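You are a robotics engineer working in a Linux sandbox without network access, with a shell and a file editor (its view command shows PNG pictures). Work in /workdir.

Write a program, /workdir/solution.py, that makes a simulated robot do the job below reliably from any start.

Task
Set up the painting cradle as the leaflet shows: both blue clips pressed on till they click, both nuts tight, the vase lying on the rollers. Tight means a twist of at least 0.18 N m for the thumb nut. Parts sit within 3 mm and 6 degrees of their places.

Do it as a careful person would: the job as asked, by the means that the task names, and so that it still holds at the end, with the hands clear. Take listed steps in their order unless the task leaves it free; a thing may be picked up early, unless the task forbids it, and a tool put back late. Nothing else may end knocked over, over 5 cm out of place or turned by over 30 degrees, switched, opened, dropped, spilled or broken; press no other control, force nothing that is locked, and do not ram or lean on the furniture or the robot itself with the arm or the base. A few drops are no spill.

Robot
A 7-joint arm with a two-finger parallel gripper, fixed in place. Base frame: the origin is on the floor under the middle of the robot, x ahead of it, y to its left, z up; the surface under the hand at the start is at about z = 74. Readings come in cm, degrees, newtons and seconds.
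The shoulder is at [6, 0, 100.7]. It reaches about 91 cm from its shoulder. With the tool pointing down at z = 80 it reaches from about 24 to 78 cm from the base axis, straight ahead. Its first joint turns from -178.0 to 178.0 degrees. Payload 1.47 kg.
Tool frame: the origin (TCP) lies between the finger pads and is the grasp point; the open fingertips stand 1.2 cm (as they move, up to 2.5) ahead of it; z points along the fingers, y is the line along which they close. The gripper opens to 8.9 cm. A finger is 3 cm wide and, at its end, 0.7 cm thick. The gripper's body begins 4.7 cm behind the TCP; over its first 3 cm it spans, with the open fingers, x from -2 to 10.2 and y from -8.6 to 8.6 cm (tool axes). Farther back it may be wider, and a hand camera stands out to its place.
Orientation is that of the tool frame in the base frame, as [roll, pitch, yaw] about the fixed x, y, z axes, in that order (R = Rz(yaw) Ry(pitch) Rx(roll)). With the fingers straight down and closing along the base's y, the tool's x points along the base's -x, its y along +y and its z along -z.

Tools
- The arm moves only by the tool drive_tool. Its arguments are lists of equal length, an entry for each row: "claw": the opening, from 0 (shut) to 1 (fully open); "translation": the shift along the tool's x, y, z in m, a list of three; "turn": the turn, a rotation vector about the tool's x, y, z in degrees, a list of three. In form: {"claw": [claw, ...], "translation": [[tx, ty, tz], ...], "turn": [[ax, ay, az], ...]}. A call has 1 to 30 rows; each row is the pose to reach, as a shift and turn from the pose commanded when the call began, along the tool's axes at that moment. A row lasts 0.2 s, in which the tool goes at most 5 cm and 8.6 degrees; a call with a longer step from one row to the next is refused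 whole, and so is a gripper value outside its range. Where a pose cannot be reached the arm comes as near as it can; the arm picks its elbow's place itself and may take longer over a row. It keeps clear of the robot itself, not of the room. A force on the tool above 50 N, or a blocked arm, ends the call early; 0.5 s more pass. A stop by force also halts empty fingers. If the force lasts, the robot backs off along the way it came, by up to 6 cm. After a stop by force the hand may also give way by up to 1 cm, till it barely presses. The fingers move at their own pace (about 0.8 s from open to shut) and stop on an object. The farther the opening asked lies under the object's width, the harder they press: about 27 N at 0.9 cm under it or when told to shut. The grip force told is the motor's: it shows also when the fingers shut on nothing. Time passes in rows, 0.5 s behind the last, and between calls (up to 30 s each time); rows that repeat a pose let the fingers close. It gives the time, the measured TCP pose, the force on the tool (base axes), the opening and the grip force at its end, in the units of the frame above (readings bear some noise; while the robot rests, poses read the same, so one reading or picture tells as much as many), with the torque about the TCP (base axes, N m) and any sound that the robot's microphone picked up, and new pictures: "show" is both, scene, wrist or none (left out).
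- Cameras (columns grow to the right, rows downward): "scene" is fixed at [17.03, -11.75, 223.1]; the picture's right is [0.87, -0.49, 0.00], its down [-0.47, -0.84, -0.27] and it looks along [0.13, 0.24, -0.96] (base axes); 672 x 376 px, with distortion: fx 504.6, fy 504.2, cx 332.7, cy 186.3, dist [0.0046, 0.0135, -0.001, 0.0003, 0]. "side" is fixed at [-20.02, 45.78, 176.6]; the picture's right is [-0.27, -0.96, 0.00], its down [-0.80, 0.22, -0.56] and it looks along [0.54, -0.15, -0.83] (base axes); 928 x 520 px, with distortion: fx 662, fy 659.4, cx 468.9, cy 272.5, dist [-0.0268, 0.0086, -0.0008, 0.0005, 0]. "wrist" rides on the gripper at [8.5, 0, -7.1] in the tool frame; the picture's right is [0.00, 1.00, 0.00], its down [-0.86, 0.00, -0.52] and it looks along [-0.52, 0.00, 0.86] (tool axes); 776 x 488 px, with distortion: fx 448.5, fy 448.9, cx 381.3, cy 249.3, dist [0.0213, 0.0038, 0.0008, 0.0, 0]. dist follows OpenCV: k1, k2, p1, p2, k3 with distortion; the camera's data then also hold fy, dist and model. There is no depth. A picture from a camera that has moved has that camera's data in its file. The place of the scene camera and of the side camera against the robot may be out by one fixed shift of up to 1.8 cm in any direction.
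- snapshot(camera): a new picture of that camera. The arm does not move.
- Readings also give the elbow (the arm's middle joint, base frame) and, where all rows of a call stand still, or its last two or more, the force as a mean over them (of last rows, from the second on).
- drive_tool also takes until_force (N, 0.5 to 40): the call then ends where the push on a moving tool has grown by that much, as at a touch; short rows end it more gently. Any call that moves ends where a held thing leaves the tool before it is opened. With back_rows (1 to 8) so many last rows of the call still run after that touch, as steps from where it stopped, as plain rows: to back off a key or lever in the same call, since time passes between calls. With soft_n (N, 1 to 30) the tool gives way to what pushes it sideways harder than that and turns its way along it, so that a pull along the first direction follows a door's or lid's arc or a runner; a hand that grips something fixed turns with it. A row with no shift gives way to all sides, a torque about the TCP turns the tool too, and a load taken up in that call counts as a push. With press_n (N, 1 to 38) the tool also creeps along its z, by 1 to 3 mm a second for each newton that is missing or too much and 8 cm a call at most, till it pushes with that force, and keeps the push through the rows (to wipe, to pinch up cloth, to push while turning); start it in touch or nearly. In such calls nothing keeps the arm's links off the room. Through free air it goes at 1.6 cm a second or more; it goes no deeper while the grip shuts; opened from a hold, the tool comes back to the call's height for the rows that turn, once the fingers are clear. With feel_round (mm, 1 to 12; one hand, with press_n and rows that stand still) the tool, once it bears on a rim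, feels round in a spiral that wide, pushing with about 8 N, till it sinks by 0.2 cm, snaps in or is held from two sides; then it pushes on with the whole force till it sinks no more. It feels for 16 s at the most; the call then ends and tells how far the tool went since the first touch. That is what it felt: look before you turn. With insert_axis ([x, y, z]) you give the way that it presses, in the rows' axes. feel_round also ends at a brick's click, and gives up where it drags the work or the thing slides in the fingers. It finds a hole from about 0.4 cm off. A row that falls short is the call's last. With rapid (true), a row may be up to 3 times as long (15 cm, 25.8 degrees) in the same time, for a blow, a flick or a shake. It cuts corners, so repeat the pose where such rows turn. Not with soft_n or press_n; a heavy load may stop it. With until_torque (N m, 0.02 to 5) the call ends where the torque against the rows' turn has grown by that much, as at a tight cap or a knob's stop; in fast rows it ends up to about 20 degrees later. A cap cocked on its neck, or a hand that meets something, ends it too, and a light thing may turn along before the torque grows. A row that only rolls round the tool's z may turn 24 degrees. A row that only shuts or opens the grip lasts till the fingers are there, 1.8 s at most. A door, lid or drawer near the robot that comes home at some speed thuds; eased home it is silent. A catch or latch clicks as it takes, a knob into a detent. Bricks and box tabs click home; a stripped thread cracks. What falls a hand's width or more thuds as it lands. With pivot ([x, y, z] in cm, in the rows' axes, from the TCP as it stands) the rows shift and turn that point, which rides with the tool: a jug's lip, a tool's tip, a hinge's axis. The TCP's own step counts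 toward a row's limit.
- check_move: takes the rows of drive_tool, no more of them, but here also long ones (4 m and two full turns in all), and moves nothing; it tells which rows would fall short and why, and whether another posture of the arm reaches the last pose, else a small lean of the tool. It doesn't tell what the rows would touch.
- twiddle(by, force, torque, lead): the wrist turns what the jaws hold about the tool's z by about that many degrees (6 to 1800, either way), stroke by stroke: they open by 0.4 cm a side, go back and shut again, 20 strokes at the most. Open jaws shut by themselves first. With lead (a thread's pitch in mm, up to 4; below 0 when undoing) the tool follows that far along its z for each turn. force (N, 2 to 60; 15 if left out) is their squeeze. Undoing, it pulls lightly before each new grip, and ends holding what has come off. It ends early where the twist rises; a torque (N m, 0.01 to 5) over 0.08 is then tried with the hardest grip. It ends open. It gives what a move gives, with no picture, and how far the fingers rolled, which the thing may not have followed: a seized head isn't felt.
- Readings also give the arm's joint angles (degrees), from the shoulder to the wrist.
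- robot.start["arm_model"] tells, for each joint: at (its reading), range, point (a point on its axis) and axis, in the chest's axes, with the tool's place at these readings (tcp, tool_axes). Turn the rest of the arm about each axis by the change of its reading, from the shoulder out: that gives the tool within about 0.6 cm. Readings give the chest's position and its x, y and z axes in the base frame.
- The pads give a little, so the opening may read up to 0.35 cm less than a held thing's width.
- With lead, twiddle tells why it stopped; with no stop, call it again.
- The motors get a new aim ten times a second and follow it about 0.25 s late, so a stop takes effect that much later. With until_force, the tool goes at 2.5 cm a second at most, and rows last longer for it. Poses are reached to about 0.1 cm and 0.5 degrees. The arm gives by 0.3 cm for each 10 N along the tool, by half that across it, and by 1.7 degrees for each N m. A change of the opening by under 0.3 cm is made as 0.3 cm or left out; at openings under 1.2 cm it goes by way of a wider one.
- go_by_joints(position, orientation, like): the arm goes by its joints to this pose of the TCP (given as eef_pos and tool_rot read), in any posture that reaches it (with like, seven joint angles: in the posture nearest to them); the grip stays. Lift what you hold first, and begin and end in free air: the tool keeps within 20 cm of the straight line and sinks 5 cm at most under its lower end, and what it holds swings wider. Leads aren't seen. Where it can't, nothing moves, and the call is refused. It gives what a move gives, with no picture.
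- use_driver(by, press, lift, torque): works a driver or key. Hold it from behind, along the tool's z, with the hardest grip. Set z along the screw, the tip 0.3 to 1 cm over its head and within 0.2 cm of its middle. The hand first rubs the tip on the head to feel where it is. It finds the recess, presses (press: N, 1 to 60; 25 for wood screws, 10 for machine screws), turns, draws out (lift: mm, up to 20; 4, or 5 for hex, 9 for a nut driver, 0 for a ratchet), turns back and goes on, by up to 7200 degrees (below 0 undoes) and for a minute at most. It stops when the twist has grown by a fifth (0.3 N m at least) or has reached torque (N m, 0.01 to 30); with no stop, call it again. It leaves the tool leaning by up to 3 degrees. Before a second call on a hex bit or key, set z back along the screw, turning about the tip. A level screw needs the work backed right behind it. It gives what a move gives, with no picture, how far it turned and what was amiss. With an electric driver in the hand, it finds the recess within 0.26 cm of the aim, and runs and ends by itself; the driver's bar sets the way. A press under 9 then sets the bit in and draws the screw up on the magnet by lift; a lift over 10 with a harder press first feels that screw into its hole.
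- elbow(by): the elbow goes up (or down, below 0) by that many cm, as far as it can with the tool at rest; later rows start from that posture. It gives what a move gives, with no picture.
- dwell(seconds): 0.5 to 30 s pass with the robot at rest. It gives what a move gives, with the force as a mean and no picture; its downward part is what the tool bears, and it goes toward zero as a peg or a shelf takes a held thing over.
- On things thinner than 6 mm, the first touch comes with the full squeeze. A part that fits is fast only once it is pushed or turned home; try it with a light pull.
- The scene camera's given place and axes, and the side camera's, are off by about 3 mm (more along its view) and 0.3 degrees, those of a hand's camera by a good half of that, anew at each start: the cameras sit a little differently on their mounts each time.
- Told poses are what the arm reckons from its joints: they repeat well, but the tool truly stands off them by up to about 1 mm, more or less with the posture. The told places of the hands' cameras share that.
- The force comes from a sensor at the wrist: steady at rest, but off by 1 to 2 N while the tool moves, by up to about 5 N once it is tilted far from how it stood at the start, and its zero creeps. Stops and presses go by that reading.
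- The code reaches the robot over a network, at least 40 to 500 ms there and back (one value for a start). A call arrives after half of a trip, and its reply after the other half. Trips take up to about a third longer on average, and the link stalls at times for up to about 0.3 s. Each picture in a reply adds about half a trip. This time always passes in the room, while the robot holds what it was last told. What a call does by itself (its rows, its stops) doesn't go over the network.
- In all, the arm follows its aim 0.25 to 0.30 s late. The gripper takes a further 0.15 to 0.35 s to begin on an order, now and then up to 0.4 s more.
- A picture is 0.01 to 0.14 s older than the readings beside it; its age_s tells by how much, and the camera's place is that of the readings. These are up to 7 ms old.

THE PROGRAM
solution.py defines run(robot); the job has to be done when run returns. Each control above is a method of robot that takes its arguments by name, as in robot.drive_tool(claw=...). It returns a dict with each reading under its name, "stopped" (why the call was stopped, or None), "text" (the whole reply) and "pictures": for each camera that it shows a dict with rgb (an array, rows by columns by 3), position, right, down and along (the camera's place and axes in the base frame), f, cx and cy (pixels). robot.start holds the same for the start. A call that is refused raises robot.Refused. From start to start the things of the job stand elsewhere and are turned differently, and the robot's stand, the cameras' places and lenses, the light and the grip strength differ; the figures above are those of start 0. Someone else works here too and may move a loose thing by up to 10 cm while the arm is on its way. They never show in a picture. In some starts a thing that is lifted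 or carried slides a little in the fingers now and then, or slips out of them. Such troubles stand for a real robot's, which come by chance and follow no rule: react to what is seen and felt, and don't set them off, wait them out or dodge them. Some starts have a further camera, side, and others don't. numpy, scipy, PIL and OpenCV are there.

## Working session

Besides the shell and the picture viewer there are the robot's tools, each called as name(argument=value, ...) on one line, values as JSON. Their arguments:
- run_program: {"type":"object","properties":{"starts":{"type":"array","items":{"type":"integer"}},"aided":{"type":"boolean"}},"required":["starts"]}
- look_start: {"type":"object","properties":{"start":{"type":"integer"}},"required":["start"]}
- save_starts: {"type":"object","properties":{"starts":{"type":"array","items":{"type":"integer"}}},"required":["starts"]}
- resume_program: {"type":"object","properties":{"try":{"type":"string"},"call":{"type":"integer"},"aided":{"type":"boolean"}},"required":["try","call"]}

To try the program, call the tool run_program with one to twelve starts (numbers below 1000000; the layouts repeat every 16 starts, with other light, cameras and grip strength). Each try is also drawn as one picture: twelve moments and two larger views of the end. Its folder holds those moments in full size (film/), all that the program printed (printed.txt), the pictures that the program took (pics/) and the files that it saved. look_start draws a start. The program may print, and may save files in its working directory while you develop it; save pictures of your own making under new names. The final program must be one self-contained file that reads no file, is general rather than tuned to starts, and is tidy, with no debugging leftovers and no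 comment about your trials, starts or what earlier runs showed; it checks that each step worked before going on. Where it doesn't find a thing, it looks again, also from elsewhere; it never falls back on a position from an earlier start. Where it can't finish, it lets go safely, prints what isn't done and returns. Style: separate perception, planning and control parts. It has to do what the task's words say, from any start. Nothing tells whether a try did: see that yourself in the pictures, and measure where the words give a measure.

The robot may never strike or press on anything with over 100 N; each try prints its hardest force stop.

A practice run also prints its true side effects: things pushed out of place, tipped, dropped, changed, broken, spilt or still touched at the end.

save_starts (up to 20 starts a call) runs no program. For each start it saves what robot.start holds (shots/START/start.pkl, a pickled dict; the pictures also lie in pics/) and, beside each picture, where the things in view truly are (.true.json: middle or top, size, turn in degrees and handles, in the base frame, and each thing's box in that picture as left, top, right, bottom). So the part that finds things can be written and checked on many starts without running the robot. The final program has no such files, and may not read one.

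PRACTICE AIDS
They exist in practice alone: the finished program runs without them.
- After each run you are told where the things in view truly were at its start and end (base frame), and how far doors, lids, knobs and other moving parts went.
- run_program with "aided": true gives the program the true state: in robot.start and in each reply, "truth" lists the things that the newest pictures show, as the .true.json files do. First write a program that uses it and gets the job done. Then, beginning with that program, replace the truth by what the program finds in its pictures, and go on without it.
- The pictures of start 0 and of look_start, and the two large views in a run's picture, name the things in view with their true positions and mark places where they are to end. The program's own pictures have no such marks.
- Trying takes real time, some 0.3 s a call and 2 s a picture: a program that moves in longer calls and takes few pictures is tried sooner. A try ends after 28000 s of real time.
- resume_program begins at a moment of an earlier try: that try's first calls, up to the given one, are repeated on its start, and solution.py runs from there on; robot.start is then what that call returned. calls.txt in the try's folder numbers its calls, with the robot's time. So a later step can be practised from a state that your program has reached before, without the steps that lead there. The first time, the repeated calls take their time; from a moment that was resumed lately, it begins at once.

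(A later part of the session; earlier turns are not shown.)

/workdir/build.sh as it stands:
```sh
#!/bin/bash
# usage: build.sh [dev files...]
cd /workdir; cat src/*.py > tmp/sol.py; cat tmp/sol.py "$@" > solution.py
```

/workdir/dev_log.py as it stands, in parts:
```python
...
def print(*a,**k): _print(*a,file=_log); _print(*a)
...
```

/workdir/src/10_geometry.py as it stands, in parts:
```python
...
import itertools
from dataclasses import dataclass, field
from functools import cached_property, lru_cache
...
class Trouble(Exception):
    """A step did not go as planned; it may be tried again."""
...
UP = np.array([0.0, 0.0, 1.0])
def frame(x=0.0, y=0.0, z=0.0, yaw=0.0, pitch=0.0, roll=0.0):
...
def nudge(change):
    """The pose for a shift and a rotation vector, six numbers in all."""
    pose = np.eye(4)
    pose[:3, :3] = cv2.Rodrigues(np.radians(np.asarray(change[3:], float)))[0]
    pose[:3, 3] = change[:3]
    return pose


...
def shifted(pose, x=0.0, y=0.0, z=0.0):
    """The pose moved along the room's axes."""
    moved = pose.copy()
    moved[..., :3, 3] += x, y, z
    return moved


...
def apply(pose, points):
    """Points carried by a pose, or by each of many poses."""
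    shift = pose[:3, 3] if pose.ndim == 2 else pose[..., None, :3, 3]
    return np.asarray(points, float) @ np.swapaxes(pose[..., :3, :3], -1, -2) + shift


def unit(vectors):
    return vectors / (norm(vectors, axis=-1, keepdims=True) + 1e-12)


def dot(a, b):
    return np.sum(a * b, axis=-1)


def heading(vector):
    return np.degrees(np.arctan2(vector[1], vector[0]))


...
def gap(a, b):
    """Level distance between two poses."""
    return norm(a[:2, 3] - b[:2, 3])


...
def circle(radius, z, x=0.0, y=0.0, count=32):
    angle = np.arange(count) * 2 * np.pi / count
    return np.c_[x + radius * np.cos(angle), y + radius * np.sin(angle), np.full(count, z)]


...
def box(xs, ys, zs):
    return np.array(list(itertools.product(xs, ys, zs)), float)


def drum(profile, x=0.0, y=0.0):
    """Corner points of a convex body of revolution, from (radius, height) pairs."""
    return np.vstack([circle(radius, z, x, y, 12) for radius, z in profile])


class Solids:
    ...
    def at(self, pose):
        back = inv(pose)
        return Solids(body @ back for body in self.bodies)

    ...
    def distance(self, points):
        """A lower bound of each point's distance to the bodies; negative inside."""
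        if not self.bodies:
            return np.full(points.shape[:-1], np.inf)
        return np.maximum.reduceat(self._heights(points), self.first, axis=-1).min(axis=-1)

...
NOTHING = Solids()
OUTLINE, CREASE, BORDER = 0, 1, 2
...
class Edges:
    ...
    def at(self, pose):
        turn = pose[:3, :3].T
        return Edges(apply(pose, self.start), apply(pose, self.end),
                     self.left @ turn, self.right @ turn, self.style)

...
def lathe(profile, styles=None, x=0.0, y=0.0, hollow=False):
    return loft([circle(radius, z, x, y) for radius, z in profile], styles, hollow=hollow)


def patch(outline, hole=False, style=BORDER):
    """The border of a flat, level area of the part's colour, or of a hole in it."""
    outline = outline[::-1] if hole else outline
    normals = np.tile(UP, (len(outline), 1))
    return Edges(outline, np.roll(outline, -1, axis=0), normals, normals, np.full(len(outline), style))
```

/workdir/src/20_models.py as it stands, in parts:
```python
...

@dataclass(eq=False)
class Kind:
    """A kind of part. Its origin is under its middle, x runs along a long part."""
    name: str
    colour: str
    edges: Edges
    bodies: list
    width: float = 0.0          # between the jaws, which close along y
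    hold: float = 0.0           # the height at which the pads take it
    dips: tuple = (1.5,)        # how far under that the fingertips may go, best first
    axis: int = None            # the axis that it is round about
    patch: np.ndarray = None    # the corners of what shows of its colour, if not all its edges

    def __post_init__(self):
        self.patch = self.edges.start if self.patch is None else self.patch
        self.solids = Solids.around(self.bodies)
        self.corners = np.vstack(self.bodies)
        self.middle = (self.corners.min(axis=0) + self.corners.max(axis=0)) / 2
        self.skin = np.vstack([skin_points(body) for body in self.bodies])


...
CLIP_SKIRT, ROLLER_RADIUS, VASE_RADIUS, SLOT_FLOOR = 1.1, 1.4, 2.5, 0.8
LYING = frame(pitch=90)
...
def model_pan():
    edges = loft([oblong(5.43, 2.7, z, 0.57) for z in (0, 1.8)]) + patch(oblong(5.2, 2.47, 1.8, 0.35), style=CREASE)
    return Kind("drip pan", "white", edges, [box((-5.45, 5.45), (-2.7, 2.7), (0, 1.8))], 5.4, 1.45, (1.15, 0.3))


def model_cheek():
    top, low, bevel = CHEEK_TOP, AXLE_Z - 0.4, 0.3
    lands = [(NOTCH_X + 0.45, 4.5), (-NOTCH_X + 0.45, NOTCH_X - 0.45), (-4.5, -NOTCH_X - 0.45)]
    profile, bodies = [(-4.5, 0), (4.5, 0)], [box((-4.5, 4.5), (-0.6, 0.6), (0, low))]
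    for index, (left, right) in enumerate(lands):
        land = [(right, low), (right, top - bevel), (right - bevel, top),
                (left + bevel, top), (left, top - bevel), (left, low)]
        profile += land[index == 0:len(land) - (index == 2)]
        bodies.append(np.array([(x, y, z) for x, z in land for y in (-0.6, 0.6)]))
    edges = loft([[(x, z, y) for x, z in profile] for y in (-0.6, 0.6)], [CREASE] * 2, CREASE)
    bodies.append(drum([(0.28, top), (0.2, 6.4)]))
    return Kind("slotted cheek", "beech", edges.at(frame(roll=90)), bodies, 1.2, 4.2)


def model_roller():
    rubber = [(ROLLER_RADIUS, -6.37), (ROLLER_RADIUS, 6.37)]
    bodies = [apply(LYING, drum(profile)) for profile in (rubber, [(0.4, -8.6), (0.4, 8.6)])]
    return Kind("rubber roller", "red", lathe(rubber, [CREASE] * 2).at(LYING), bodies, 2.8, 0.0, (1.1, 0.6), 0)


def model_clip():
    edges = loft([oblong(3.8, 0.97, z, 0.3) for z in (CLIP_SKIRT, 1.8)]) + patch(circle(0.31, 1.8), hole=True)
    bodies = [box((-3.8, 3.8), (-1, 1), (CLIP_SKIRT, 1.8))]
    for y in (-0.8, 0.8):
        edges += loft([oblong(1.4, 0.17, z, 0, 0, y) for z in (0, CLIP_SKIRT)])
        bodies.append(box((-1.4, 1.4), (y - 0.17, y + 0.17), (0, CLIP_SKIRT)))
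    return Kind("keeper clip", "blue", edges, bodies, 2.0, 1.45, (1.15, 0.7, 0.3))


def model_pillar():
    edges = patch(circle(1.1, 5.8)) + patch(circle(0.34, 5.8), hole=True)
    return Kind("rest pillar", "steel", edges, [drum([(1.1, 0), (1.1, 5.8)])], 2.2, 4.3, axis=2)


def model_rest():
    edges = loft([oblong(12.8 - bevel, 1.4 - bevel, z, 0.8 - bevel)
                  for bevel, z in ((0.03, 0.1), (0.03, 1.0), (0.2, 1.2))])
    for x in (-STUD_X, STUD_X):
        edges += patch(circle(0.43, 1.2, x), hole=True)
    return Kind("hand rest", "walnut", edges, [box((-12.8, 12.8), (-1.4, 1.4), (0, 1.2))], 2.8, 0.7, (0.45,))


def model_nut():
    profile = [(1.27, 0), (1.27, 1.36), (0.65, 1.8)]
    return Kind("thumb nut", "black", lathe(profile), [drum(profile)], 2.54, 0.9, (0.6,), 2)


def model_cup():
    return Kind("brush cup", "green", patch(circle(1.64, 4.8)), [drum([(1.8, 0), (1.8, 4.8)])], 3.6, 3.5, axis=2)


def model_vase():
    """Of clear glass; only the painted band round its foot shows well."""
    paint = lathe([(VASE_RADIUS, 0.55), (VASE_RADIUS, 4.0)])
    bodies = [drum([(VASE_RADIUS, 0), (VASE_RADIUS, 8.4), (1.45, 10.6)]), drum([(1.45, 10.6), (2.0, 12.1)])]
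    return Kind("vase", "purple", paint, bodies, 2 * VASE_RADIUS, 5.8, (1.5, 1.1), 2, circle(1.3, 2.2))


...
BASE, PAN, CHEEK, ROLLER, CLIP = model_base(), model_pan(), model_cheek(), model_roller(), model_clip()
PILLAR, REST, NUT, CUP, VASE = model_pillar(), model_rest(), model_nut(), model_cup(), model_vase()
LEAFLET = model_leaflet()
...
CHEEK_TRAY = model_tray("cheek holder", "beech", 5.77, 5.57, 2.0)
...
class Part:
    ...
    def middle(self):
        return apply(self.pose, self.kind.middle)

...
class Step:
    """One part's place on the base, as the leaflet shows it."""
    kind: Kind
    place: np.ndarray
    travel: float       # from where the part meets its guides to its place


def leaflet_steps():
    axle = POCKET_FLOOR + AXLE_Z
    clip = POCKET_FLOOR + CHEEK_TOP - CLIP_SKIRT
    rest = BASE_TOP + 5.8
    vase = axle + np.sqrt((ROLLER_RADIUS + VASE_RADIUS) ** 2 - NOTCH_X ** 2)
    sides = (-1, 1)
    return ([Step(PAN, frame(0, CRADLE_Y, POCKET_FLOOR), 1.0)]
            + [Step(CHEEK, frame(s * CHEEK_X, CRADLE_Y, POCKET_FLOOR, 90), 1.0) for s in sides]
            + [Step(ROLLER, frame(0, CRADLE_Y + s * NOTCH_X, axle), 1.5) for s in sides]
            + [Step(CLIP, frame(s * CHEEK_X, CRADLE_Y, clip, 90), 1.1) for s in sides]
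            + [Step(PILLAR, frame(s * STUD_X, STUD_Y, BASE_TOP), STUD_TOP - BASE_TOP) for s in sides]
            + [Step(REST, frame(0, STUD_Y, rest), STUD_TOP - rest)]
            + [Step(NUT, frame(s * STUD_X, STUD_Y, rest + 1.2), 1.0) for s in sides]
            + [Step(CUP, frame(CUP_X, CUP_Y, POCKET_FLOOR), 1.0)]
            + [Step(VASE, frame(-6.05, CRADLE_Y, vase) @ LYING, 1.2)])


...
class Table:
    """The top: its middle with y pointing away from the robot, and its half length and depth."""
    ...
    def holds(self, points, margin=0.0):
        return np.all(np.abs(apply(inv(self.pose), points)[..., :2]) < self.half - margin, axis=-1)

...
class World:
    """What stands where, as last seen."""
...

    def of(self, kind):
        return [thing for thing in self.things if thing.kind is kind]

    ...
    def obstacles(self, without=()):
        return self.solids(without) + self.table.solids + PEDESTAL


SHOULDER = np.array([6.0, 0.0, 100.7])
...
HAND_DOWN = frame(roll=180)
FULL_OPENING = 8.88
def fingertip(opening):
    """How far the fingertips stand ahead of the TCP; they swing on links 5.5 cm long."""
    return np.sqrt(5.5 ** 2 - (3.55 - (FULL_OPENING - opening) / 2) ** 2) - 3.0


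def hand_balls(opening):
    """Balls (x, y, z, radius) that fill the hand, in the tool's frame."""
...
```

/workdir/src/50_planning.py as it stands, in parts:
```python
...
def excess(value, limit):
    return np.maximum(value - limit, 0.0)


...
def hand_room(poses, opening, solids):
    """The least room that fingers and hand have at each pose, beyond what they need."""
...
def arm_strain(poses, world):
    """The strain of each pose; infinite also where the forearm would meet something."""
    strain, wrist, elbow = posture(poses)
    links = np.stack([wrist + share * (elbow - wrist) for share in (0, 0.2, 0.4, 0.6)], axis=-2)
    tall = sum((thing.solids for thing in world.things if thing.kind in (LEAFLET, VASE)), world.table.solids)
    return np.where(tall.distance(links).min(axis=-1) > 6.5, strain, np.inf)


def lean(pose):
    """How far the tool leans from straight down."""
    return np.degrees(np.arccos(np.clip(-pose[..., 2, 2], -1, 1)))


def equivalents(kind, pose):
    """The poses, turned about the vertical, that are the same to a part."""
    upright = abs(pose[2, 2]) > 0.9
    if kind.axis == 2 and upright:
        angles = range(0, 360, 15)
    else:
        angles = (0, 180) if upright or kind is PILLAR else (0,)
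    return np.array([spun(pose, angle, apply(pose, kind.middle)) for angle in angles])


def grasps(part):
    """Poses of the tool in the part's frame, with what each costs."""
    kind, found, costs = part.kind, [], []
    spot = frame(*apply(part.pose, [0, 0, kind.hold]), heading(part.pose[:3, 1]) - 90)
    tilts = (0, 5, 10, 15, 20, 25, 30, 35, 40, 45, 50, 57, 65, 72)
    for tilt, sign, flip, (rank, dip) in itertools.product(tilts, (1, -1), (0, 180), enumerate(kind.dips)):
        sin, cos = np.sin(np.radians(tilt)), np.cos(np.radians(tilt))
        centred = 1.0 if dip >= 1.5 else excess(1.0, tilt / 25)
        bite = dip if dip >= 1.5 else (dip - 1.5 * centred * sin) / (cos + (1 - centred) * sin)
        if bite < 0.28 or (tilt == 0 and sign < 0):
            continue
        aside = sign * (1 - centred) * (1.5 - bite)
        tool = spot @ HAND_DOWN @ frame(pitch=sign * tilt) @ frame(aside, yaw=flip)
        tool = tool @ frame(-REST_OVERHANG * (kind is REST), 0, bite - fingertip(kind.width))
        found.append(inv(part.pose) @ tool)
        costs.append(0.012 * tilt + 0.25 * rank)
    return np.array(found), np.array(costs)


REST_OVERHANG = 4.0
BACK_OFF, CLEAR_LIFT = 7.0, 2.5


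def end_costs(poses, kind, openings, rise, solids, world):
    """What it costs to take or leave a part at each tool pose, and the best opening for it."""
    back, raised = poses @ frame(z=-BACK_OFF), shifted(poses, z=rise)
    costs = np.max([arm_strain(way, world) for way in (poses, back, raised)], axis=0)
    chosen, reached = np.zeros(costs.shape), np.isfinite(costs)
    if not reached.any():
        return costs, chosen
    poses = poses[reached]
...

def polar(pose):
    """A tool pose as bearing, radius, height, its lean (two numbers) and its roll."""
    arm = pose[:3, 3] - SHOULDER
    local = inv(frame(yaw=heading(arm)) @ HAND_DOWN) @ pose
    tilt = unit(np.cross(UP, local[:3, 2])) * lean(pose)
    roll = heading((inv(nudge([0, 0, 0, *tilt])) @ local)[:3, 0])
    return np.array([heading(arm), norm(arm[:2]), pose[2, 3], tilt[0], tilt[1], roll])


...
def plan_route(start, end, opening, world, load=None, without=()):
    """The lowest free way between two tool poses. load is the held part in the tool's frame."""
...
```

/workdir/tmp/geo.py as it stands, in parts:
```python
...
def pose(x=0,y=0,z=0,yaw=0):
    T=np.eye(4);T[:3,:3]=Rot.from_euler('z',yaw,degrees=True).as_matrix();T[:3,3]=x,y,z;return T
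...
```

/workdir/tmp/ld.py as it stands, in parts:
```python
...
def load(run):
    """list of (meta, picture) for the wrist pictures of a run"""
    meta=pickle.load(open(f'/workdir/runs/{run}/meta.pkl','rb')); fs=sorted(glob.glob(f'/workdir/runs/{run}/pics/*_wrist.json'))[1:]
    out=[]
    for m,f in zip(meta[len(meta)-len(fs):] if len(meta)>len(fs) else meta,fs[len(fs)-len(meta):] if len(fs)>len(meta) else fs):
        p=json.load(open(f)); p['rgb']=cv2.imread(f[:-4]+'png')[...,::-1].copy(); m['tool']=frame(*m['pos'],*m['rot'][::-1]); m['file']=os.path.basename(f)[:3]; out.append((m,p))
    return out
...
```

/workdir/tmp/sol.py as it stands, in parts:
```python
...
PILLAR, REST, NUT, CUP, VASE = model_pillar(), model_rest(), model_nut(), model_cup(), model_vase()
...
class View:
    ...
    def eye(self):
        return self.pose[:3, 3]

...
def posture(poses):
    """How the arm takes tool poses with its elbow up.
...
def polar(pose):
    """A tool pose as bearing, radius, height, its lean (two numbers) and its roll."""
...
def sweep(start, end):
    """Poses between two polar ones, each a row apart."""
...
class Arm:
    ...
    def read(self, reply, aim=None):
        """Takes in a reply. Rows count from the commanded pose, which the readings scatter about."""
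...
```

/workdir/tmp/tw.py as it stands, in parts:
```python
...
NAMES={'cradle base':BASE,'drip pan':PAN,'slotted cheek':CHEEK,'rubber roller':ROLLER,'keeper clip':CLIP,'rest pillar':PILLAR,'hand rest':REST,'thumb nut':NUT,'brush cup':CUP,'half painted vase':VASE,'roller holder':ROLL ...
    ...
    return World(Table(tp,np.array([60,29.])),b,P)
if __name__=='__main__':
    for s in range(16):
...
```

View /workdir/tmp/a.png

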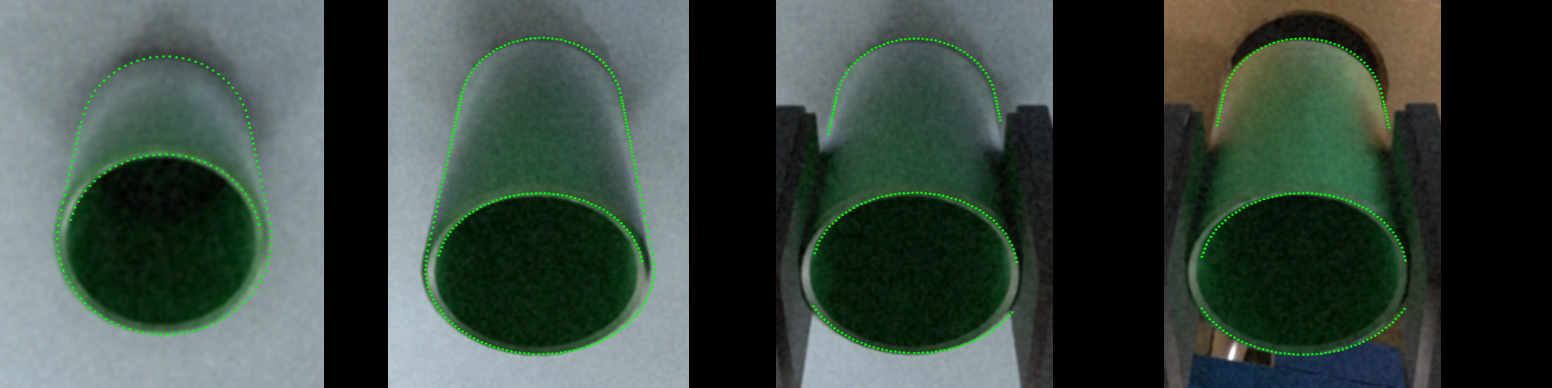

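```bash
cd /workdir && python - <<'E'
import re
p='src/20_models.py'; s=open(p).read()
def rep(a,b):
    global s
    assert s.count(a)==1,(a,s.count(a)); s=s.replace(a,b)
rep('''@dataclass(eq=False)
class Kind:''','''@dataclass
class Hold:
    """A place where the jaws may take a part."""
    point: tuple
    width: float
    cost: float = 0.0
    across: int = 1     # the part's axis that the jaws close along


def holds_along(z, width, aside):
    """The middle of a long part and, as a second choice, a place towards either end."""
    return [Hold((x, 0, z), width, 0.6 * (x != 0)) for x in (0, -aside, aside)]


@dataclass(eq=False)
class Kind:''')
rep('''    width: float = 0.0          # between the jaws, which close along y
    hold: float = 0.0           # the height at which the pads take it
    dips: tuple = (1.5,)        # how far under that the fingertips may go, best first
''','''    holds: list = ()
''')
rep('''[box((-5.45, 5.45), (-2.7, 2.7), (0, 1.8))], 5.4, 1.45, (1.15, 0.3))''','''[box((-5.45, 5.45), (-2.7, 2.7), (0, 1.8))],
                holds_along(1.45, 5.4, 3.2))''')
rep('bodies, 1.2, 4.2)','bodies, holds_along(4.2, 1.2, 3.0))')
rep('''    return Kind("rubber roller", "red", lathe(rubber, [CREASE] * 2).at(LYING), bodies, 2.8, 0.0, (1.1, 0.6), 0)''',
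'''    edges = lathe(rubber, [CREASE] * 2).at(LYING)
    return Kind("rubber roller", "red", edges, bodies, holds_along(0, 2 * ROLLER_RADIUS, 3.0), 0)''')
rep('bodies, 2.0, 1.45, (1.15, 0.7, 0.3))','bodies, [Hold((0, 0, 1.45), 2.0), Hold((0, 0, 1.45), 7.6, 1.0, 0)])')
rep('2.2, 4.3, axis=2)','[Hold((0, 0, 4.3), 2.2)], 2)')
rep('''    return Kind("hand rest", "walnut", edges, [box((-12.8, 12.8), (-1.4, 1.4), (0, 1.2))], 2.8, 0.7, (0.45,))''',
'''    holds = [Hold((x, 0, 0.7), 2.8) for x in (-4.5, 4.5)]       # from where the camera sees a hole
    return Kind("hand rest", "walnut", edges, [box((-12.8, 12.8), (-1.4, 1.4), (0, 1.2))], holds)''')
rep('2.54, 0.9, (0.6,), 2)','[Hold((0, 0, 0.9), 2.54)], 2)')
rep('''    return Kind("brush cup", "green", patch(circle(1.64, 4.8)), [drum([(1.8, 0), (1.8, 4.8)])], 3.6, 3.5, axis=2)''',
'''    profile = [(1.8, 0), (1.8, 4.8)]
    edges = lathe(profile) + lathe([(1.62, 0.5), (1.62, 4.8)], hollow=True)
    return Kind("brush cup", "green", edges, [drum(profile)], [Hold((0, 0, 3.5), 3.6)], 2, circle(1.64, 4.8))''')
rep('2 * VASE_RADIUS, 5.8, (1.5, 1.1), 2,','[Hold((0, 0, 5.8), 2 * VASE_RADIUS)], 2,')
rep('''    def of(self, kind):''','''    def changed(self, gone=(), new=()):
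        return replace(self, things=[thing for thing in self.things if thing not in gone] + list(new))

    def of(self, kind):''')
rep('''    travel: float       # from where the part meets its guides to its place
''','''    travel: float               # from where the part meets its guides to its place
    most_lean: float = 50.0     # of the tool that brings it
''')
rep('clip, 90), 1.1)','clip, 90), 1.1, 31.0)')
rep('rest + 1.2), 1.0)','rest + 1.2), 1.0, 2.0)')
open(p,'w').write(s)

p='src/10_geometry.py'; s=open(p).read()
rep('import dataclass, field','import dataclass, field, replace')
open(p,'w').write(s)

p='src/50_planning.py'; s=open(p).read()
a=s.index('def equivalents'); b=s.index('def polar')
s=s[:a]+'''def equivalents(kind, pose):
    """The poses that are the same to a part."""
    if kind.axis is None:
        return np.array([pose, pose @ frame(yaw=180)])
    turns = [nudge(angle * np.eye(6)[3 + kind.axis]) for angle in range(0, 360, 15)]
    if kind in (ROLLER, PILLAR):
        turns += [turn @ frame(*kind.middle, pitch=180) @ frame(*-kind.middle) for turn in turns]
    return pose @ np.array(turns)


TILTS = (0, 5, 10, 15, 20, 25, 30, 35, 40, 45, 50, 57, 65, 72)
DIPS = (2.2, 1.15, 0.7, 0.45, 0.3)      # how far the fingers' lowest corner goes under the held point
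BACK_OFF, CLEAR_LIFT, HOVER = 7.0, 2.5, 1.5


def grasps(part, hold):
    """Poses of the tool in the part's frame, with what each costs, the cheapest first."""
    line = part.pose[:3, hold.across]
    if abs(line[2]) > 0.2:
        return np.zeros((0, 4, 4)), np.zeros(0)
    spot = inv(part.pose) @ frame(*apply(part.pose, hold.point), heading(line) - 90) @ HAND_DOWN
    found = {}
    for tilt, sign, flip, dip in itertools.product(TILTS, (1, -1), (0, 180), DIPS):
        sin, cos = np.sin(np.radians(tilt)), np.cos(np.radians(tilt))
        corner = 0.0 if dip > 1.5 else min(tilt / 25, 1.0)      # how much the pad's corner has to do
        bite = 1.5 if dip > 1.5 else (dip - 1.5 * (1 - corner) * sin) / (cos + corner * sin)
        if bite > 0.28:
            tool = spot @ frame(pitch=sign * tilt) @ frame(sign * corner * (1.5 - bite), yaw=flip)
            blind = dot(tool[:3, 0], np.subtract(hold.point, part.kind.middle) * [1, 1, 0]) < -1
            cost = hold.cost + 0.012 * tilt + 0.7 * (1.5 - bite) + 0.3 * blind
            found[sign * tilt, flip, dip] = cost, tool @ frame(z=bite - fingertip(hold.width))
    costs, tools = map(np.array, zip(*sorted(found.values(), key=lambda grasp: grasp[0])))
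    palm = hand_balls(hold.width)[hand_balls(hold.width)[:, 3] > 1.0]
    free = (part.kind.solids.distance(apply(tools, palm[:, :3])) > palm[:, 3] + 0.2).all(axis=1)
    return tools[free], costs[free]


def end_costs(poses, most_lean, width, extras, rise, world):
    """What it costs to take or leave a part at each tool pose, and the best opening for it."""
    costs, chosen = np.where(lean(poses) <= most_lean, 0.0, np.inf), np.zeros(poses.shape[:-2])
    for way in (poses, poses @ frame(z=-BACK_OFF), shifted(poses, z=rise)):
        left = np.isfinite(costs)
        costs[left] = np.maximum(costs[left], arm_strain(way[left], world))
    left = np.isfinite(costs)
    if left.any():
        solids = world.obstacles().near(poses[left][0, :3, 3], 38)
        lifted = np.full(costs.shape, -1.0)
        lifted[left] = hand_room(poses[left], width, solids)
        left = lifted > 0
        costs[~left], poses = np.inf, poses[left]
    if left.any():
        lifted = np.min([hand_room(shifted(poses, z=z), width, solids) for z in (rise / 2, rise)], axis=0)
        openings, crowding = np.minimum(width + np.array(extras), FULL_OPENING), []
        for rank, opening in enumerate(openings):
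            ways = [poses @ frame(z=fingertip(width) - fingertip(opening) - z) for z in (0, 2.5, 5, BACK_OFF)]
            room = np.min([lifted] + [hand_room(way, opening, solids) for way in ways], axis=0)
            crowding.append(np.where(room > 0, 0.3 * rank + 0.5 * excess(1.0, room), np.inf))
        costs[left] += np.min(crowding, axis=0)
        chosen[left] = openings[np.argmin(crowding, axis=0)]
    return costs, chosen


@dataclass
class Transfer:
    """How to bring a part from where it lies to a goal."""
    cost: float
    part: Part
    source: np.ndarray      # the part's pose, among its equivalents
    goal: np.ndarray
    grasp: np.ndarray       # the tool in the part's frame
    width: float
    opening: float
    release: float
    step: Step = None       # None where the part is only moved about on the table
    towed: list = ()        # the things that slide along with it; it is not lifted then


def plan_transfer(part, goal, world, step=None, most_cost=np.inf):
    """The best grasp that suits both the part's place and its goal, or None."""
    sources, goals = equivalents(part.kind, part.pose), equivalents(part.kind, goal)
    rise, most_lean = (step.travel + HOVER, step.most_lean) if step else (CLEAR_LIFT, 75.0)
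    world, best = world.changed(gone=[part]), None
    for hold in part.kind.holds:
        if step and hold.across != 1:
            continue
        all_tools, all_costs = grasps(part, hold)
        for first in range(0, len(all_tools), 16):
            if all_costs[first] > most_cost:
                break
            tools, costs = all_tools[first:first + 16, None], all_costs[first:first + 16]
            starts, ends = sources @ tools, goals @ tools
            take, opening = end_costs(starts, 75.0, hold.width, (2.6, 1.4, 0.8), CLEAR_LIFT, world)
            take += 3 * np.abs(starts[..., 2, 1])
            usable = (costs + take.min(axis=1) < most_cost)[:, None]
            leave, release = end_costs(ends, np.where(usable, most_lean, -1), hold.width, (1.4, 0.6), rise, world)
            facing = dot(ends[..., :3, 0], unit((ends[..., :3, 3] - world.base.middle) * [1, 1, 0]))
            leave += 3 * np.abs(ends[..., 2, 1]) + (0.012 * lean(ends) + 0.2 * (1 - facing)) * bool(step)
            costs = costs + take.min(axis=1) + leave.min(axis=1)
            if costs.min() < most_cost:
                g, most_cost = costs.argmin(), costs.min()
                i, j = take[g].argmin(), leave[g].argmin()
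                best = Transfer(most_cost, part, sources[i], goals[j], tools[g, 0], hold.width,
                                opening[g, i], release[g, j], step)
    return best


def upright(kind, spot, yaw):
    """The pose of a part that stands on a spot the way it is laid out."""
    return frame(*spot, yaw) @ frame(z=ROLLER_RADIUS * (kind is ROLLER))


def free_places(world, part, count=3):
    """Poses for a part on bare spots of the table in easy reach, the best first."""
    xs, ys = (np.arange(-half, half, 2.0) for half in world.table.half)
    spots = apply(world.table.pose, box(xs, ys, [0.0]))
    radius = norm(spots[:, :2] - SHOULDER[:2], axis=1)
    size = np.abs(part.kind.corners[:, :2]).max()
    room = world.solids().distance(spots + 0.5 * UP) - size
    tall = sum((thing.solids for thing in world.of(LEAFLET) + world.of(VASE)), NOTHING).distance(spots + 9 * UP)
    costs = 0.5 * norm(spots - part.middle, axis=1) + 8 * excess(6, room) + 4 * excess(14, tall) + 3 * excess(radius, 62)
    costs[~world.table.holds(spots, size + 5) | (radius < 32) | (room < 1.5)] = np.inf
    for _ in range(count):
        if np.isfinite(costs.min()):
            spot = spots[costs.argmin()]
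            costs[norm(spots - spot, axis=1) < 8] = np.inf
            for turn in (0,) if part.kind.axis == 2 else (0, 45, -45, 90):
                yield upright(part.kind, spot, heading(spot - SHOULDER) + turn)


def plan_tow(cheek, step, world):
    """Slides the cheeks' holder a little, by one cheek, to where the hand gets at them all."""
    group = [thing for thing in world.of(CHEEK_TRAY) + world.of(CHEEK) if gap(thing.pose, cheek.pose) < 7]
    others = world.changed(gone=group).solids()
    for length, angle in itertools.product((2.5, 4.0), range(0, 360, 30)):
        shift = frame(yaw=angle)[:3, 0] * length
        moved = [Part(thing.kind, shifted(thing.pose, *shift)) for thing in group]
        skin = np.vstack([apply(thing.pose, thing.kind.skin) for thing in moved])
        after = world.changed(group, moved)
        if (others.distance(skin).min() > 0.5 and world.table.holds(skin, 1.0).all()
                and all(plan_transfer(thing, world.base.pose @ step.place, after, step) for thing in after.of(CHEEK))):
            empty = world.changed(gone=[thing for thing in group if thing is not cheek])
            transfer = plan_transfer(cheek, world.base.pose @ step.place, world, step)
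            if np.isfinite(arm_strain(shifted(transfer.source @ transfer.grasp, *shift), empty)):
                return replace(transfer, goal=shifted(transfer.source, *shift), step=None, release=transfer.opening,
                               towed=[thing for thing in group if thing is not cheek])
    return None


def plan_step(step, world):
    """The next transfer towards a step: of its part to its place, or one that prepares for that."""
    goal, parts = world.base.pose @ step.place, world.of(step.kind)
    direct = [transfer for part in parts if (transfer := plan_transfer(part, goal, world, step))]
    if direct:
        best = min(direct, key=lambda transfer: transfer.cost)
        stuck = step.kind is CHEEK and len(direct) < len(parts)
        return stuck and plan_tow(best.part, step, world) or best
    for part in parts:
        for place in free_places(world, part):
            staged = Part(part.kind, place)
            if plan_transfer(staged, goal, world.changed([part], [staged]), step):
                if transfer := plan_transfer(part, place, world):
                    return transfer
    for part, other in itertools.product(parts, world.things):
        near = min(gap(other.pose, part.pose), gap(other.pose, goal)) < 22
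        if near and other is not part and plan_transfer(part, goal, world.changed(gone=[other]), step):
            for place in free_places(world, other):
                if min(gap(place, part.pose), gap(place, goal)) > 15 and (transfer := plan_transfer(other, place, world)):
                    return transfer
    raise Trouble(f"the hand does not get at the {step.kind.name}")


'''+s[b:]
open(p,'w').write(s)
E
cat > tmp/tp.py <<'E'
from tw import *
W=pickle.load(open('/workdir/tmp/worlds.pkl','rb')); K={k.name:k for k in NAMES.values()}
def world(s):
    tp,th,P=W[s]; P=[Part(K[n],p) for n,p in P]; b=[p for p in P if p.kind is BASE][0]; P.remove(b); return World(Table(tp,th),b,P)
def one(s,w=None,all_=False):
    w=w or world(s); out=[]; t0=time.time(); worst=0
    for st in leaflet_steps():
        for _ in range(4):
            t1=time.time()
            try: tr=plan_step(st,w)
            except Trouble as e: out.append(f'{st.kind.name} NONE'); w.things.remove(w.of(st.kind)[0]); w.done.append(st); break
            worst=max(worst,time.time()-t1)
            p=tr.part; r=norm(p.middle[:2]-SHOULDER[:2]); n=p.kind.name.split()[-1]
            a,b=tr.source@tr.grasp,tr.goal@tr.grasp; rs=''
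            w.things.remove(p)
            if tr.towed:
                d=tr.goal[:3,3]-tr.source[:3,3]; rs=f'TOW{d.round(1)}'
                w=w.changed(tr.towed,[Part(t.kind,shifted(t.pose,*d)) for t in tr.towed])
            else:
                try: rt=plan_route(shifted(a,z=2.5),shifted(b,z=st.travel+HOVER if tr.step else 2.5),tr.width,w,Part(p.kind,inv(tr.grasp)))
                except Trouble: rs='NOROUTE'
                if not tr.step: rs+='STAGE'
            if all_ or rs or lean(a)>22 or tr.cost>2.5: out.append(f'{n} r{r:.0f} t{lean(a):.0f}/{lean(b):.0f} x{tr.grasp[0,3]:.0f} c{tr.cost:.1f} {rs}')
            if tr.step: w.done.append(st); break
            w.things.append(Part(p.kind,tr.goal))
    return f'{s} {time.time()-t0:.0f}s/{worst:.0f} '+'; '.join(out)
if __name__=='__main__':
    from multiprocessing import Pool
    for s in Pool(2).imap(one,[int(a) for a in sys.argv[1:]] or sorted(W)): print(s)
E
./build.sh dev_log.py; export OMP_NUM_THREADS=1 OPENBLAS_NUM_THREADS=1; python tmp/tp.py
```

```text
0 16s/4 clip r77 t25/25 x0 c2.0 ; vase r72 t65/25 x1 c1.9 
1 16s/3 clip r79 t25/25 x0 c2.8 ; nut r73 t20/20 x0 c1.6 STAGE; vase r66 t65/25 x1 c1.8 
2 18s/3 cheek r78 t25/25 x0 c2.0 ; clip r78 t30/30 x0 c3.4 ; clip r86 t45/45 x1 c2.6 STAGE; nut r48 t20/20 x0 c1.7 STAGE; vase r48 t72/18 x-1 c2.0 NOROUTE
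3 22s/7 cheek r85 t35/35 x4 c5.0 TOW[-4.  0.  0.]; cheek r81 t30/30 x0 c3.0 NOROUTE; cheek r84 t45/45 x1 c5.0 NOROUTE; vase r69 t72/18 x1 c2.2 
4 25s/4 cheek r67 t5/5 x-3 c1.8 NOROUTE; pillar r76 t30/30 x-0 c1.8 ; rest r26 t25/25 x4 c2.2 ; nut r31 t57/57 x1 c7.8 NOROUTESTAGE; nut r42 t20/20 x-0 c1.7 STAGE; vase r34 t57/33 x1 c2.9 
5 17s/3 vase r78 t72/18 x1 c1.8 NOROUTE
6 16s/3 clip r80 t40/40 x-0 c2.7 STAGE; vase r44 t72/18 x1 c1.9 NOROUTE
8 16s/3 clip r80 t30/30 x-0 c3.2 ; vase r71 t65/25 x-1 c1.8 
9 18s/3 roller r69 t15/0 x0 c2.9 ; nut r77 t25/25 x-0 c1.7 STAGE; vase r73 t65/25 x-1 c1.7 
10 15s/3 nut r61 t10/10 x0 c1.7 STAGE; vase r56 t65/25 x-1 c1.8 
11 16s/4 cheek r79 t25/25 x-0 c2.0 ; cheek r81 t35/35 x1 c2.5 ; pillar r79 t30/30 x0 c1.2 ; vase r80 t65/25 x-1 c1.8 
13 18s/4 clip r81 t30/30 x-0 c2.8 ; vase r43 t72/18 x1 c2.1 NOROUTE
14 16s/3 pan r82 t25/25 x-3 c4.1 ; roller r81 t30/30 x0 c3.4 ; pillar r81 t35/35 x-1 c1.9 ; vase r65 t65/25 x1 c1.8 
15 16s/2 cheek r79 t25/25 x-0 c2.1 ; clip r73 t25/25 x0 c2.1 ; rest pillar NONE; vase r65 t65/25 x1 c2.0 NOROUTE
```

```bash
cd /workdir && cat > tmp/tq.py <<'E'
from tp import *
def upto(s,kind,skip=0):
    w=world(s)
    for st in leaflet_steps():
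        if st.kind is kind:
            if not skip: return w,st
            skip-=1
        w.things.remove(min(w.of(st.kind),key=lambda p:norm(p.middle-SHOULDER))); w.done.append(st)
def why(w,tr,rise):
    a,b=shifted(tr.source@tr.grasp,z=2.5),shifted(tr.goal@tr.grasp,z=rise); w=w.changed([tr.part]); first,last=polar(a),polar(b); print(first.round(),last.round())
    solids=w.obstacles(); skin=apply(inv(tr.grasp),tr.part.kind.skin)
    for h,r in ((92,66),(104,58),(104,50),(116,50)):
        vias=[np.r_[p[0],np.clip(p[1],30,r),max(p[2],h),p[3:]] for p in (first,last)]
        for x,y in zip([first]+vias,vias+[last]):
            P=np.array(sweep(x,y)); print('  ',h,r,'post',''.join('.x'[int(v)] for v in np.isinf(posture(P)[0])),'arm',''.join('.x'[int(v)] for v in np.isinf(arm_strain(P,w))),'hand',hand_room(P,tr.width,solids).min().round(1),'load',solids.distance(apply(P,skin)).min().round(1),end='')
        print()
if __name__=='__main__':
    for s,k,sk in ((2,VASE,0),(5,VASE,0),(15,VASE,0),(4,CHEEK,1)):
        w,st=upto(s,k,sk); tr=plan_step(st,w); print(s,k.name,end=' '); why(w,tr,st.travel+HOVER)
    for s in (2,4,10):
        w,st=upto(s,NUT,1); p=w.of(NUT)[0]; print(s,sorted((round(gap(o.pose,p.pose),1),o.kind.name) for o in w.parts([p]))[:2],round(norm(p.middle[:2]-SHOULDER[:2])))
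        print('  goal',[ (round(gap(o.pose,w.base.pose@st.place),1),o.kind.name) for o in w.of(VASE)+w.of(CUP)], bool(plan_transfer(p,w.base.pose@st.place,w,st)))
E
python tmp/tq.py
```

```text
2 vase [ -7.  47.  83.  31.  65. -26.] [ 27.  48.  86.  16.   8. 117.]
   92 66 post .... arm .... hand 6.9 load 4.9   92 66 post ........xxxxxxxx............. arm ........xxxxxxxx............. hand 5.9 load 4.8   92 66 post .. arm .. hand 2.7 load 1.4
   104 58 post ........ arm ........ hand 7.3 load 5.2   104 58 post .xxxxxxxx.................... arm .xxxxxxxx.................... hand 13.4 load 13.5   104 58 post ...... arm ...... hand 2.7 load 1.4
   104 50 post ........ arm ........ hand 7.3 load 5.2   104 50 post .xxxxxxxx.................... arm .xxxxxxxx.................... hand 13.4 load 13.5   104 50 post ...... arm ...... hand 2.7 load 1.4
   116 50 post ........xxxx arm ........xxxx hand 7.4 load 5.3   116 50 post xxxx......................... arm xxxx......................... hand 13.4 load 21.3   116 50 post .......... arm .......... hand 2.7 load 1.4
5 vase [ 14.  77.  83.  13.  71. -10.] [35. 51. 86. 18. -3. 80.]
   92 66 post ..... arm ..... hand 2.8 load 4.4   92 66 post .......xxx............. arm .......xxx............. hand 5.2 load 4.1   92 66 post .. arm .. hand 2.7 load 1.4
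   104 58 post .......... arm .......... hand 3.0 load 4.6   104 58 post ....xxx................ arm ....xxx................ hand 15.9 load 13.2   104 58 post ...... arm ...... hand 2.7 load 1.4
   104 50 post ............ arm ............ hand 2.8 load 4.3   104 50 post ....xxx................ arm ....xxx................ hand 13.2 load 12.5   104 50 post ...... arm ...... hand 2.7 load 1.4
   116 50 post ..............x arm ..............x hand 3.1 load 4.7   116 50 post xx..................... arm xx..................... hand 13.2 load 24.5   116 50 post .......... arm .......... hand 2.7 load 1.4
15 vase [ 26.  65.  83.  14.  64. -12.] [46. 55. 86. 25.  1. 91.]
   92 66 post .... arm .... hand 2.7 load 4.8   92 66 post .....xxxxx.............. arm .....xxxxx.............. hand 5.8 load 4.0   92 66 post .. arm .. hand 2.6 load 1.4
   104 58 post ........ arm ........ hand 2.9 load 4.9   104 58 post ..xxxx.................. arm ..xxxx.................. hand 16.0 load 13.1   104 58 post ...... arm ...... hand 2.6 load 1.4
   104 50 post ......... arm ......... hand 2.6 load 4.7   104 50 post .xxxxx.................. arm .xxxxx.................. hand 14.9 load 12.4   104 50 post ....... arm ....... hand 2.6 load 1.4
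   116 50 post ..........xxx arm ..........xxx hand 2.8 load 4.8   116 50 post ........................ arm ........................ hand 14.9 load 24.4   116 50 post ........... arm ........... hand 2.6 load 1.4
4 slotted cheek [22. 67. 82.  0.  0.  3.] [-14.  44.  83.   0.  -0. -14.]
   92 66 post .... arm .... hand 4.3 load 3.7   92 66 post ................ arm ................ hand -0.2 load 0.8   92 66 post .... arm .... hand 3.3 load 1.5
   104 58 post ........ arm ........ hand 4.3 load 4.0   104 58 post ............. arm ............. hand 9.4 load 10.3   104 58 post ........ arm ........ hand 3.3 load 1.5
   104 50 post .......... arm .......... hand 4.3 load 3.5   104 50 post ........... arm ........... hand 14.9 load 12.7   104 50 post ........ arm ........ hand 3.3 load 1.5
   116 50 post ............. arm ............. hand 4.5 load 3.9   116 50 post ........... arm ........... hand 18.5 load 21.3   116 50 post ............ arm ............ hand 3.3 load 1.5
2 [(np.float64(8.4), 'vase'), (np.float64(26.3), 'brush cup')] 48
  goal [(np.float64(20.7), 'vase'), (np.float64(40.9), 'brush cup')] False
4 [(np.float64(6.3), 'brush cup'), (np.float64(8.3), 'vase')] 42
  goal [(np.float64(10.7), 'vase'), (np.float64(17.0), 'brush cup')] False
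10 [(np.float64(8.3), 'vase'), (np.float64(15.1), 'brush cup')] 61
  goal [(np.float64(45.1), 'vase'), (np.float64(34.2), 'brush cup')] False
```

```bash
cd /workdir && cat > tmp/t9.py <<'E'
from tq import *
for s in (2,10):
    w,st=upto(s,NUT,1); p=w.of(NUT)[0]; w2=w.changed([p]); T,c=grasps(p,NUT.holds[0]); print(c[:6],lean(p.pose@T[:6]))
    P=equivalents(NUT,p.pose)@T[0]
    print(end_costs(P,75,2.54,(2.6,1.4,.8),2.5,w2)[0].round(1))
    print(hand_room(P,2.54,w2.obstacles()).round(1)); print(hand_room(P,3.34,w2.solids()).round(1)); print(hand_room(P@frame(z=-2.5),3.34,w2.solids()).round(1));print(hand_room(P@frame(z=-7),3.34,w2.solids()).round(1))
    print(end_costs(equivalents(NUT,w.base.pose@st.place)@T[0],2,2.54,(1.4,.6),2.5,w2)[0].round(1))
E
python tmp/t9.py; python -c "
import sys; sys.path.insert(0,'tmp')
from sol import *
np.set_printoptions(precision=1,suppress=True); print(hand_balls(3)[[*range(18,29),*range(-6,0)]])"
```

```text
[0.   0.   0.06 0.06 0.06 0.06] [0. 0. 5. 5. 5. 5.]
[inf inf inf inf inf inf inf inf inf inf inf inf inf inf inf inf inf inf inf inf inf inf inf inf]
[-1.1 -1.2 -0.9 -0.7 -0.8 -0.8 -1.6 -2.  -1.  -0.8 -0.7 -0.7 -2.5 -3.  -1.5 -0.7 -0.8 -0.8 -1.6 -2.  -1.  -0.8 -0.7 -0.7]
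[-1.1 -1.2 -0.9 -0.5 -0.8 -0.8 -1.7 -2.2 -1.  -0.8 -0.7 -0.5 -2.5 -3.  -1.5 -0.5 -0.8 -0.8 -1.7 -2.2 -1.  -0.8 -0.7 -0.6]
[-0.6 -0.6 -0.6 -0.6  0.  -0.3 -1.3 -1.7 -0.7 -0.2  0.3 -1.1 -2.  -2.  -2.  -0.   0.1 -0.3 -1.3 -1.7 -0.7 -0.2 -0.5 -0.6]
[ 1.8  2.   1.6  0.9  0.9  0.1 -0.6 -0.7 -0.1  0.4  0.9  1.3  1.8  2.   1.6  0.9  0.9  0.1 -0.6 -0.7 -0.1  0.4  0.9  1.3]
[inf inf inf inf inf inf inf inf inf inf inf inf inf inf inf inf inf inf inf inf inf inf inf inf]
[0.   0.   0.06 0.06 0.06 0.06] [0. 0. 5. 5. 5. 5.]
[inf inf inf inf inf inf inf inf inf inf inf inf inf inf inf inf inf inf inf inf inf inf inf inf]
[-1.2 -0.7 -0.8 -0.8 -1.2 -2.1 -1.5 -0.8 -0.8 -0.7 -1.8 -3.  -2.1 -0.7 -0.8 -0.8 -1.2 -2.1 -1.5 -0.8 -0.8 -0.7 -1.1 -1.3]
[-1.2 -0.6 -0.8 -0.8 -1.4 -2.3 -1.7 -0.8 -0.8 -0.6 -1.8 -3.  -2.1 -0.6 -0.8 -0.8 -1.4 -2.3 -1.7 -0.8 -0.8 -0.6 -1.1 -1.3]
[-0.6 -0.6 -0.5 -0.3 -1.  -1.9 -1.3 -0.4 -0.  -0.4 -2.  -2.  -2.  -0.8  0.1 -0.3 -1.  -1.9 -1.3 -0.4 -0.3 -0.6 -0.6 -0.6]
[ 1.7  1.   0.9  0.1 -0.4 -0.7 -0.6  0.1  0.9  0.9  1.6  1.9  1.7  1.   0.9  0.1 -0.4 -0.7 -0.6  0.1  0.9  0.9  1.6  1.9]
[inf inf inf inf inf inf inf inf inf inf inf inf inf inf inf inf inf inf inf inf inf inf inf inf]
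[[  0.    2.1   0.9   0.6]
 [  0.    2.1  -0.1   0.6]
 [  0.    2.1  -1.1   0.6]
 [  0.    2.4  -2.3   1. ]
 [  0.    3.8  -3.2   1. ]
 [  0.    5.1  -4.    1. ]
 [  0.    6.5  -4.8   1. ]
 [  0.    3.3  -6.9   2.2]
 [  0.    1.1  -6.9   2.2]
 [  0.    2.4 -10.    3. ]
 [  0.    1.5 -14.    4. ]
 [  9.4   0.   -8.6   2.3]
 [  6.8   0.  -10.8   1.1]
 [  4.6   0.  -12.2   1.1]
 [ -4.    0.  -10.5   2.8]
 [  0.    0.  -18.    5.5]
 [  0.    0.  -24.    5.5]]
```

```bash
cd /workdir && sed -i 's/print(c\[:6\],lean(p.pose@T\[:6\]))/i=[i for i in range(len(T)) if lean(p.pose@T[i])<1 and abs(c[i]-.56)<.01][0]; T=T[i:]/' tmp/t9.py && python tmp/t9.py
```

```text
[inf inf inf inf inf inf inf inf inf inf inf inf inf inf inf inf inf inf inf inf inf inf inf inf]
[-1.3 -1.4 -1.1 -0.3 -0.  -0.3 -1.6 -2.  -1.  -0.  -0.  -0.6 -2.6 -3.4 -1.6 -0.  -0.  -0.3 -1.6 -2.  -1.  -0.  -0.  -0.9]
[-1.3 -1.4 -1.1 -0.3 -0.  -0.3 -1.7 -2.2 -1.  -0.  -0.  -0.6 -2.6 -3.4 -1.6 -0.  -0.  -0.3 -1.7 -2.2 -1.  -0.  -0.  -0.9]
[ 0.2  0.2  0.2  0.2 -0.2 -0.5 -1.  -1.4 -0.5 -0.4  0.  -1.2 -1.2 -1.2 -1.2 -0.3 -0.2 -0.5 -1.  -1.4 -0.5 -0.4  0.   0.2]
[1.7 1.8 1.7 1.7 0.9 0.1 0.1 0.1 0.1 0.7 1.7 1.7 1.7 1.8 1.7 1.7 0.9 0.1 0.1 0.1 0.1 0.7 1.7 1.7]
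[0.5 0.6 0.6 0.6 0.5 0.5 0.5 0.4 0.5 0.5 0.5 0.6 0.4 0.6 0.6 0.7 1.  1.3 inf inf inf 1.4 1.1 0.7]
[inf inf inf inf inf inf inf inf inf inf inf inf inf inf inf inf inf inf inf inf inf inf inf inf]
[-1.5 -0.8 -0.  -0.  -1.2 -2.1 -1.5 -0.1 -0.  -0.  -1.9 -3.4 -2.3 -0.3 -0.  -0.  -1.2 -2.1 -1.5 -0.1 -0.  -0.6 -1.4 -1.6]
[-1.5 -0.8 -0.  -0.  -1.4 -2.3 -1.7 -0.1 -0.  -0.  -1.9 -3.4 -2.3 -0.3 -0.  -0.  -1.4 -2.3 -1.7 -0.1 -0.  -0.6 -1.4 -1.6]
[ 0.2  0.2 -0.2 -0.5 -0.7 -1.6 -0.9 -0.5 -0.3 -0.6 -1.2 -1.2 -1.2 -1.1 -0.2 -0.5 -0.7 -1.6 -0.9 -0.5 -0.3  0.2  0.2  0.2]
[1.7 1.7 1.4 0.4 0.1 0.1 0.1 0.2 1.1 1.7 1.7 1.7 1.7 1.7 1.4 0.4 0.1 0.1 0.1 0.2 1.1 1.7 1.7 1.7]
[0.4 0.6 0.7 0.7 1.  1.4 inf inf inf 1.3 1.  0.7 0.5 0.6 0.6 0.6 0.5 0.5 0.5 0.4 0.5 0.5 0.5 0.6]
```

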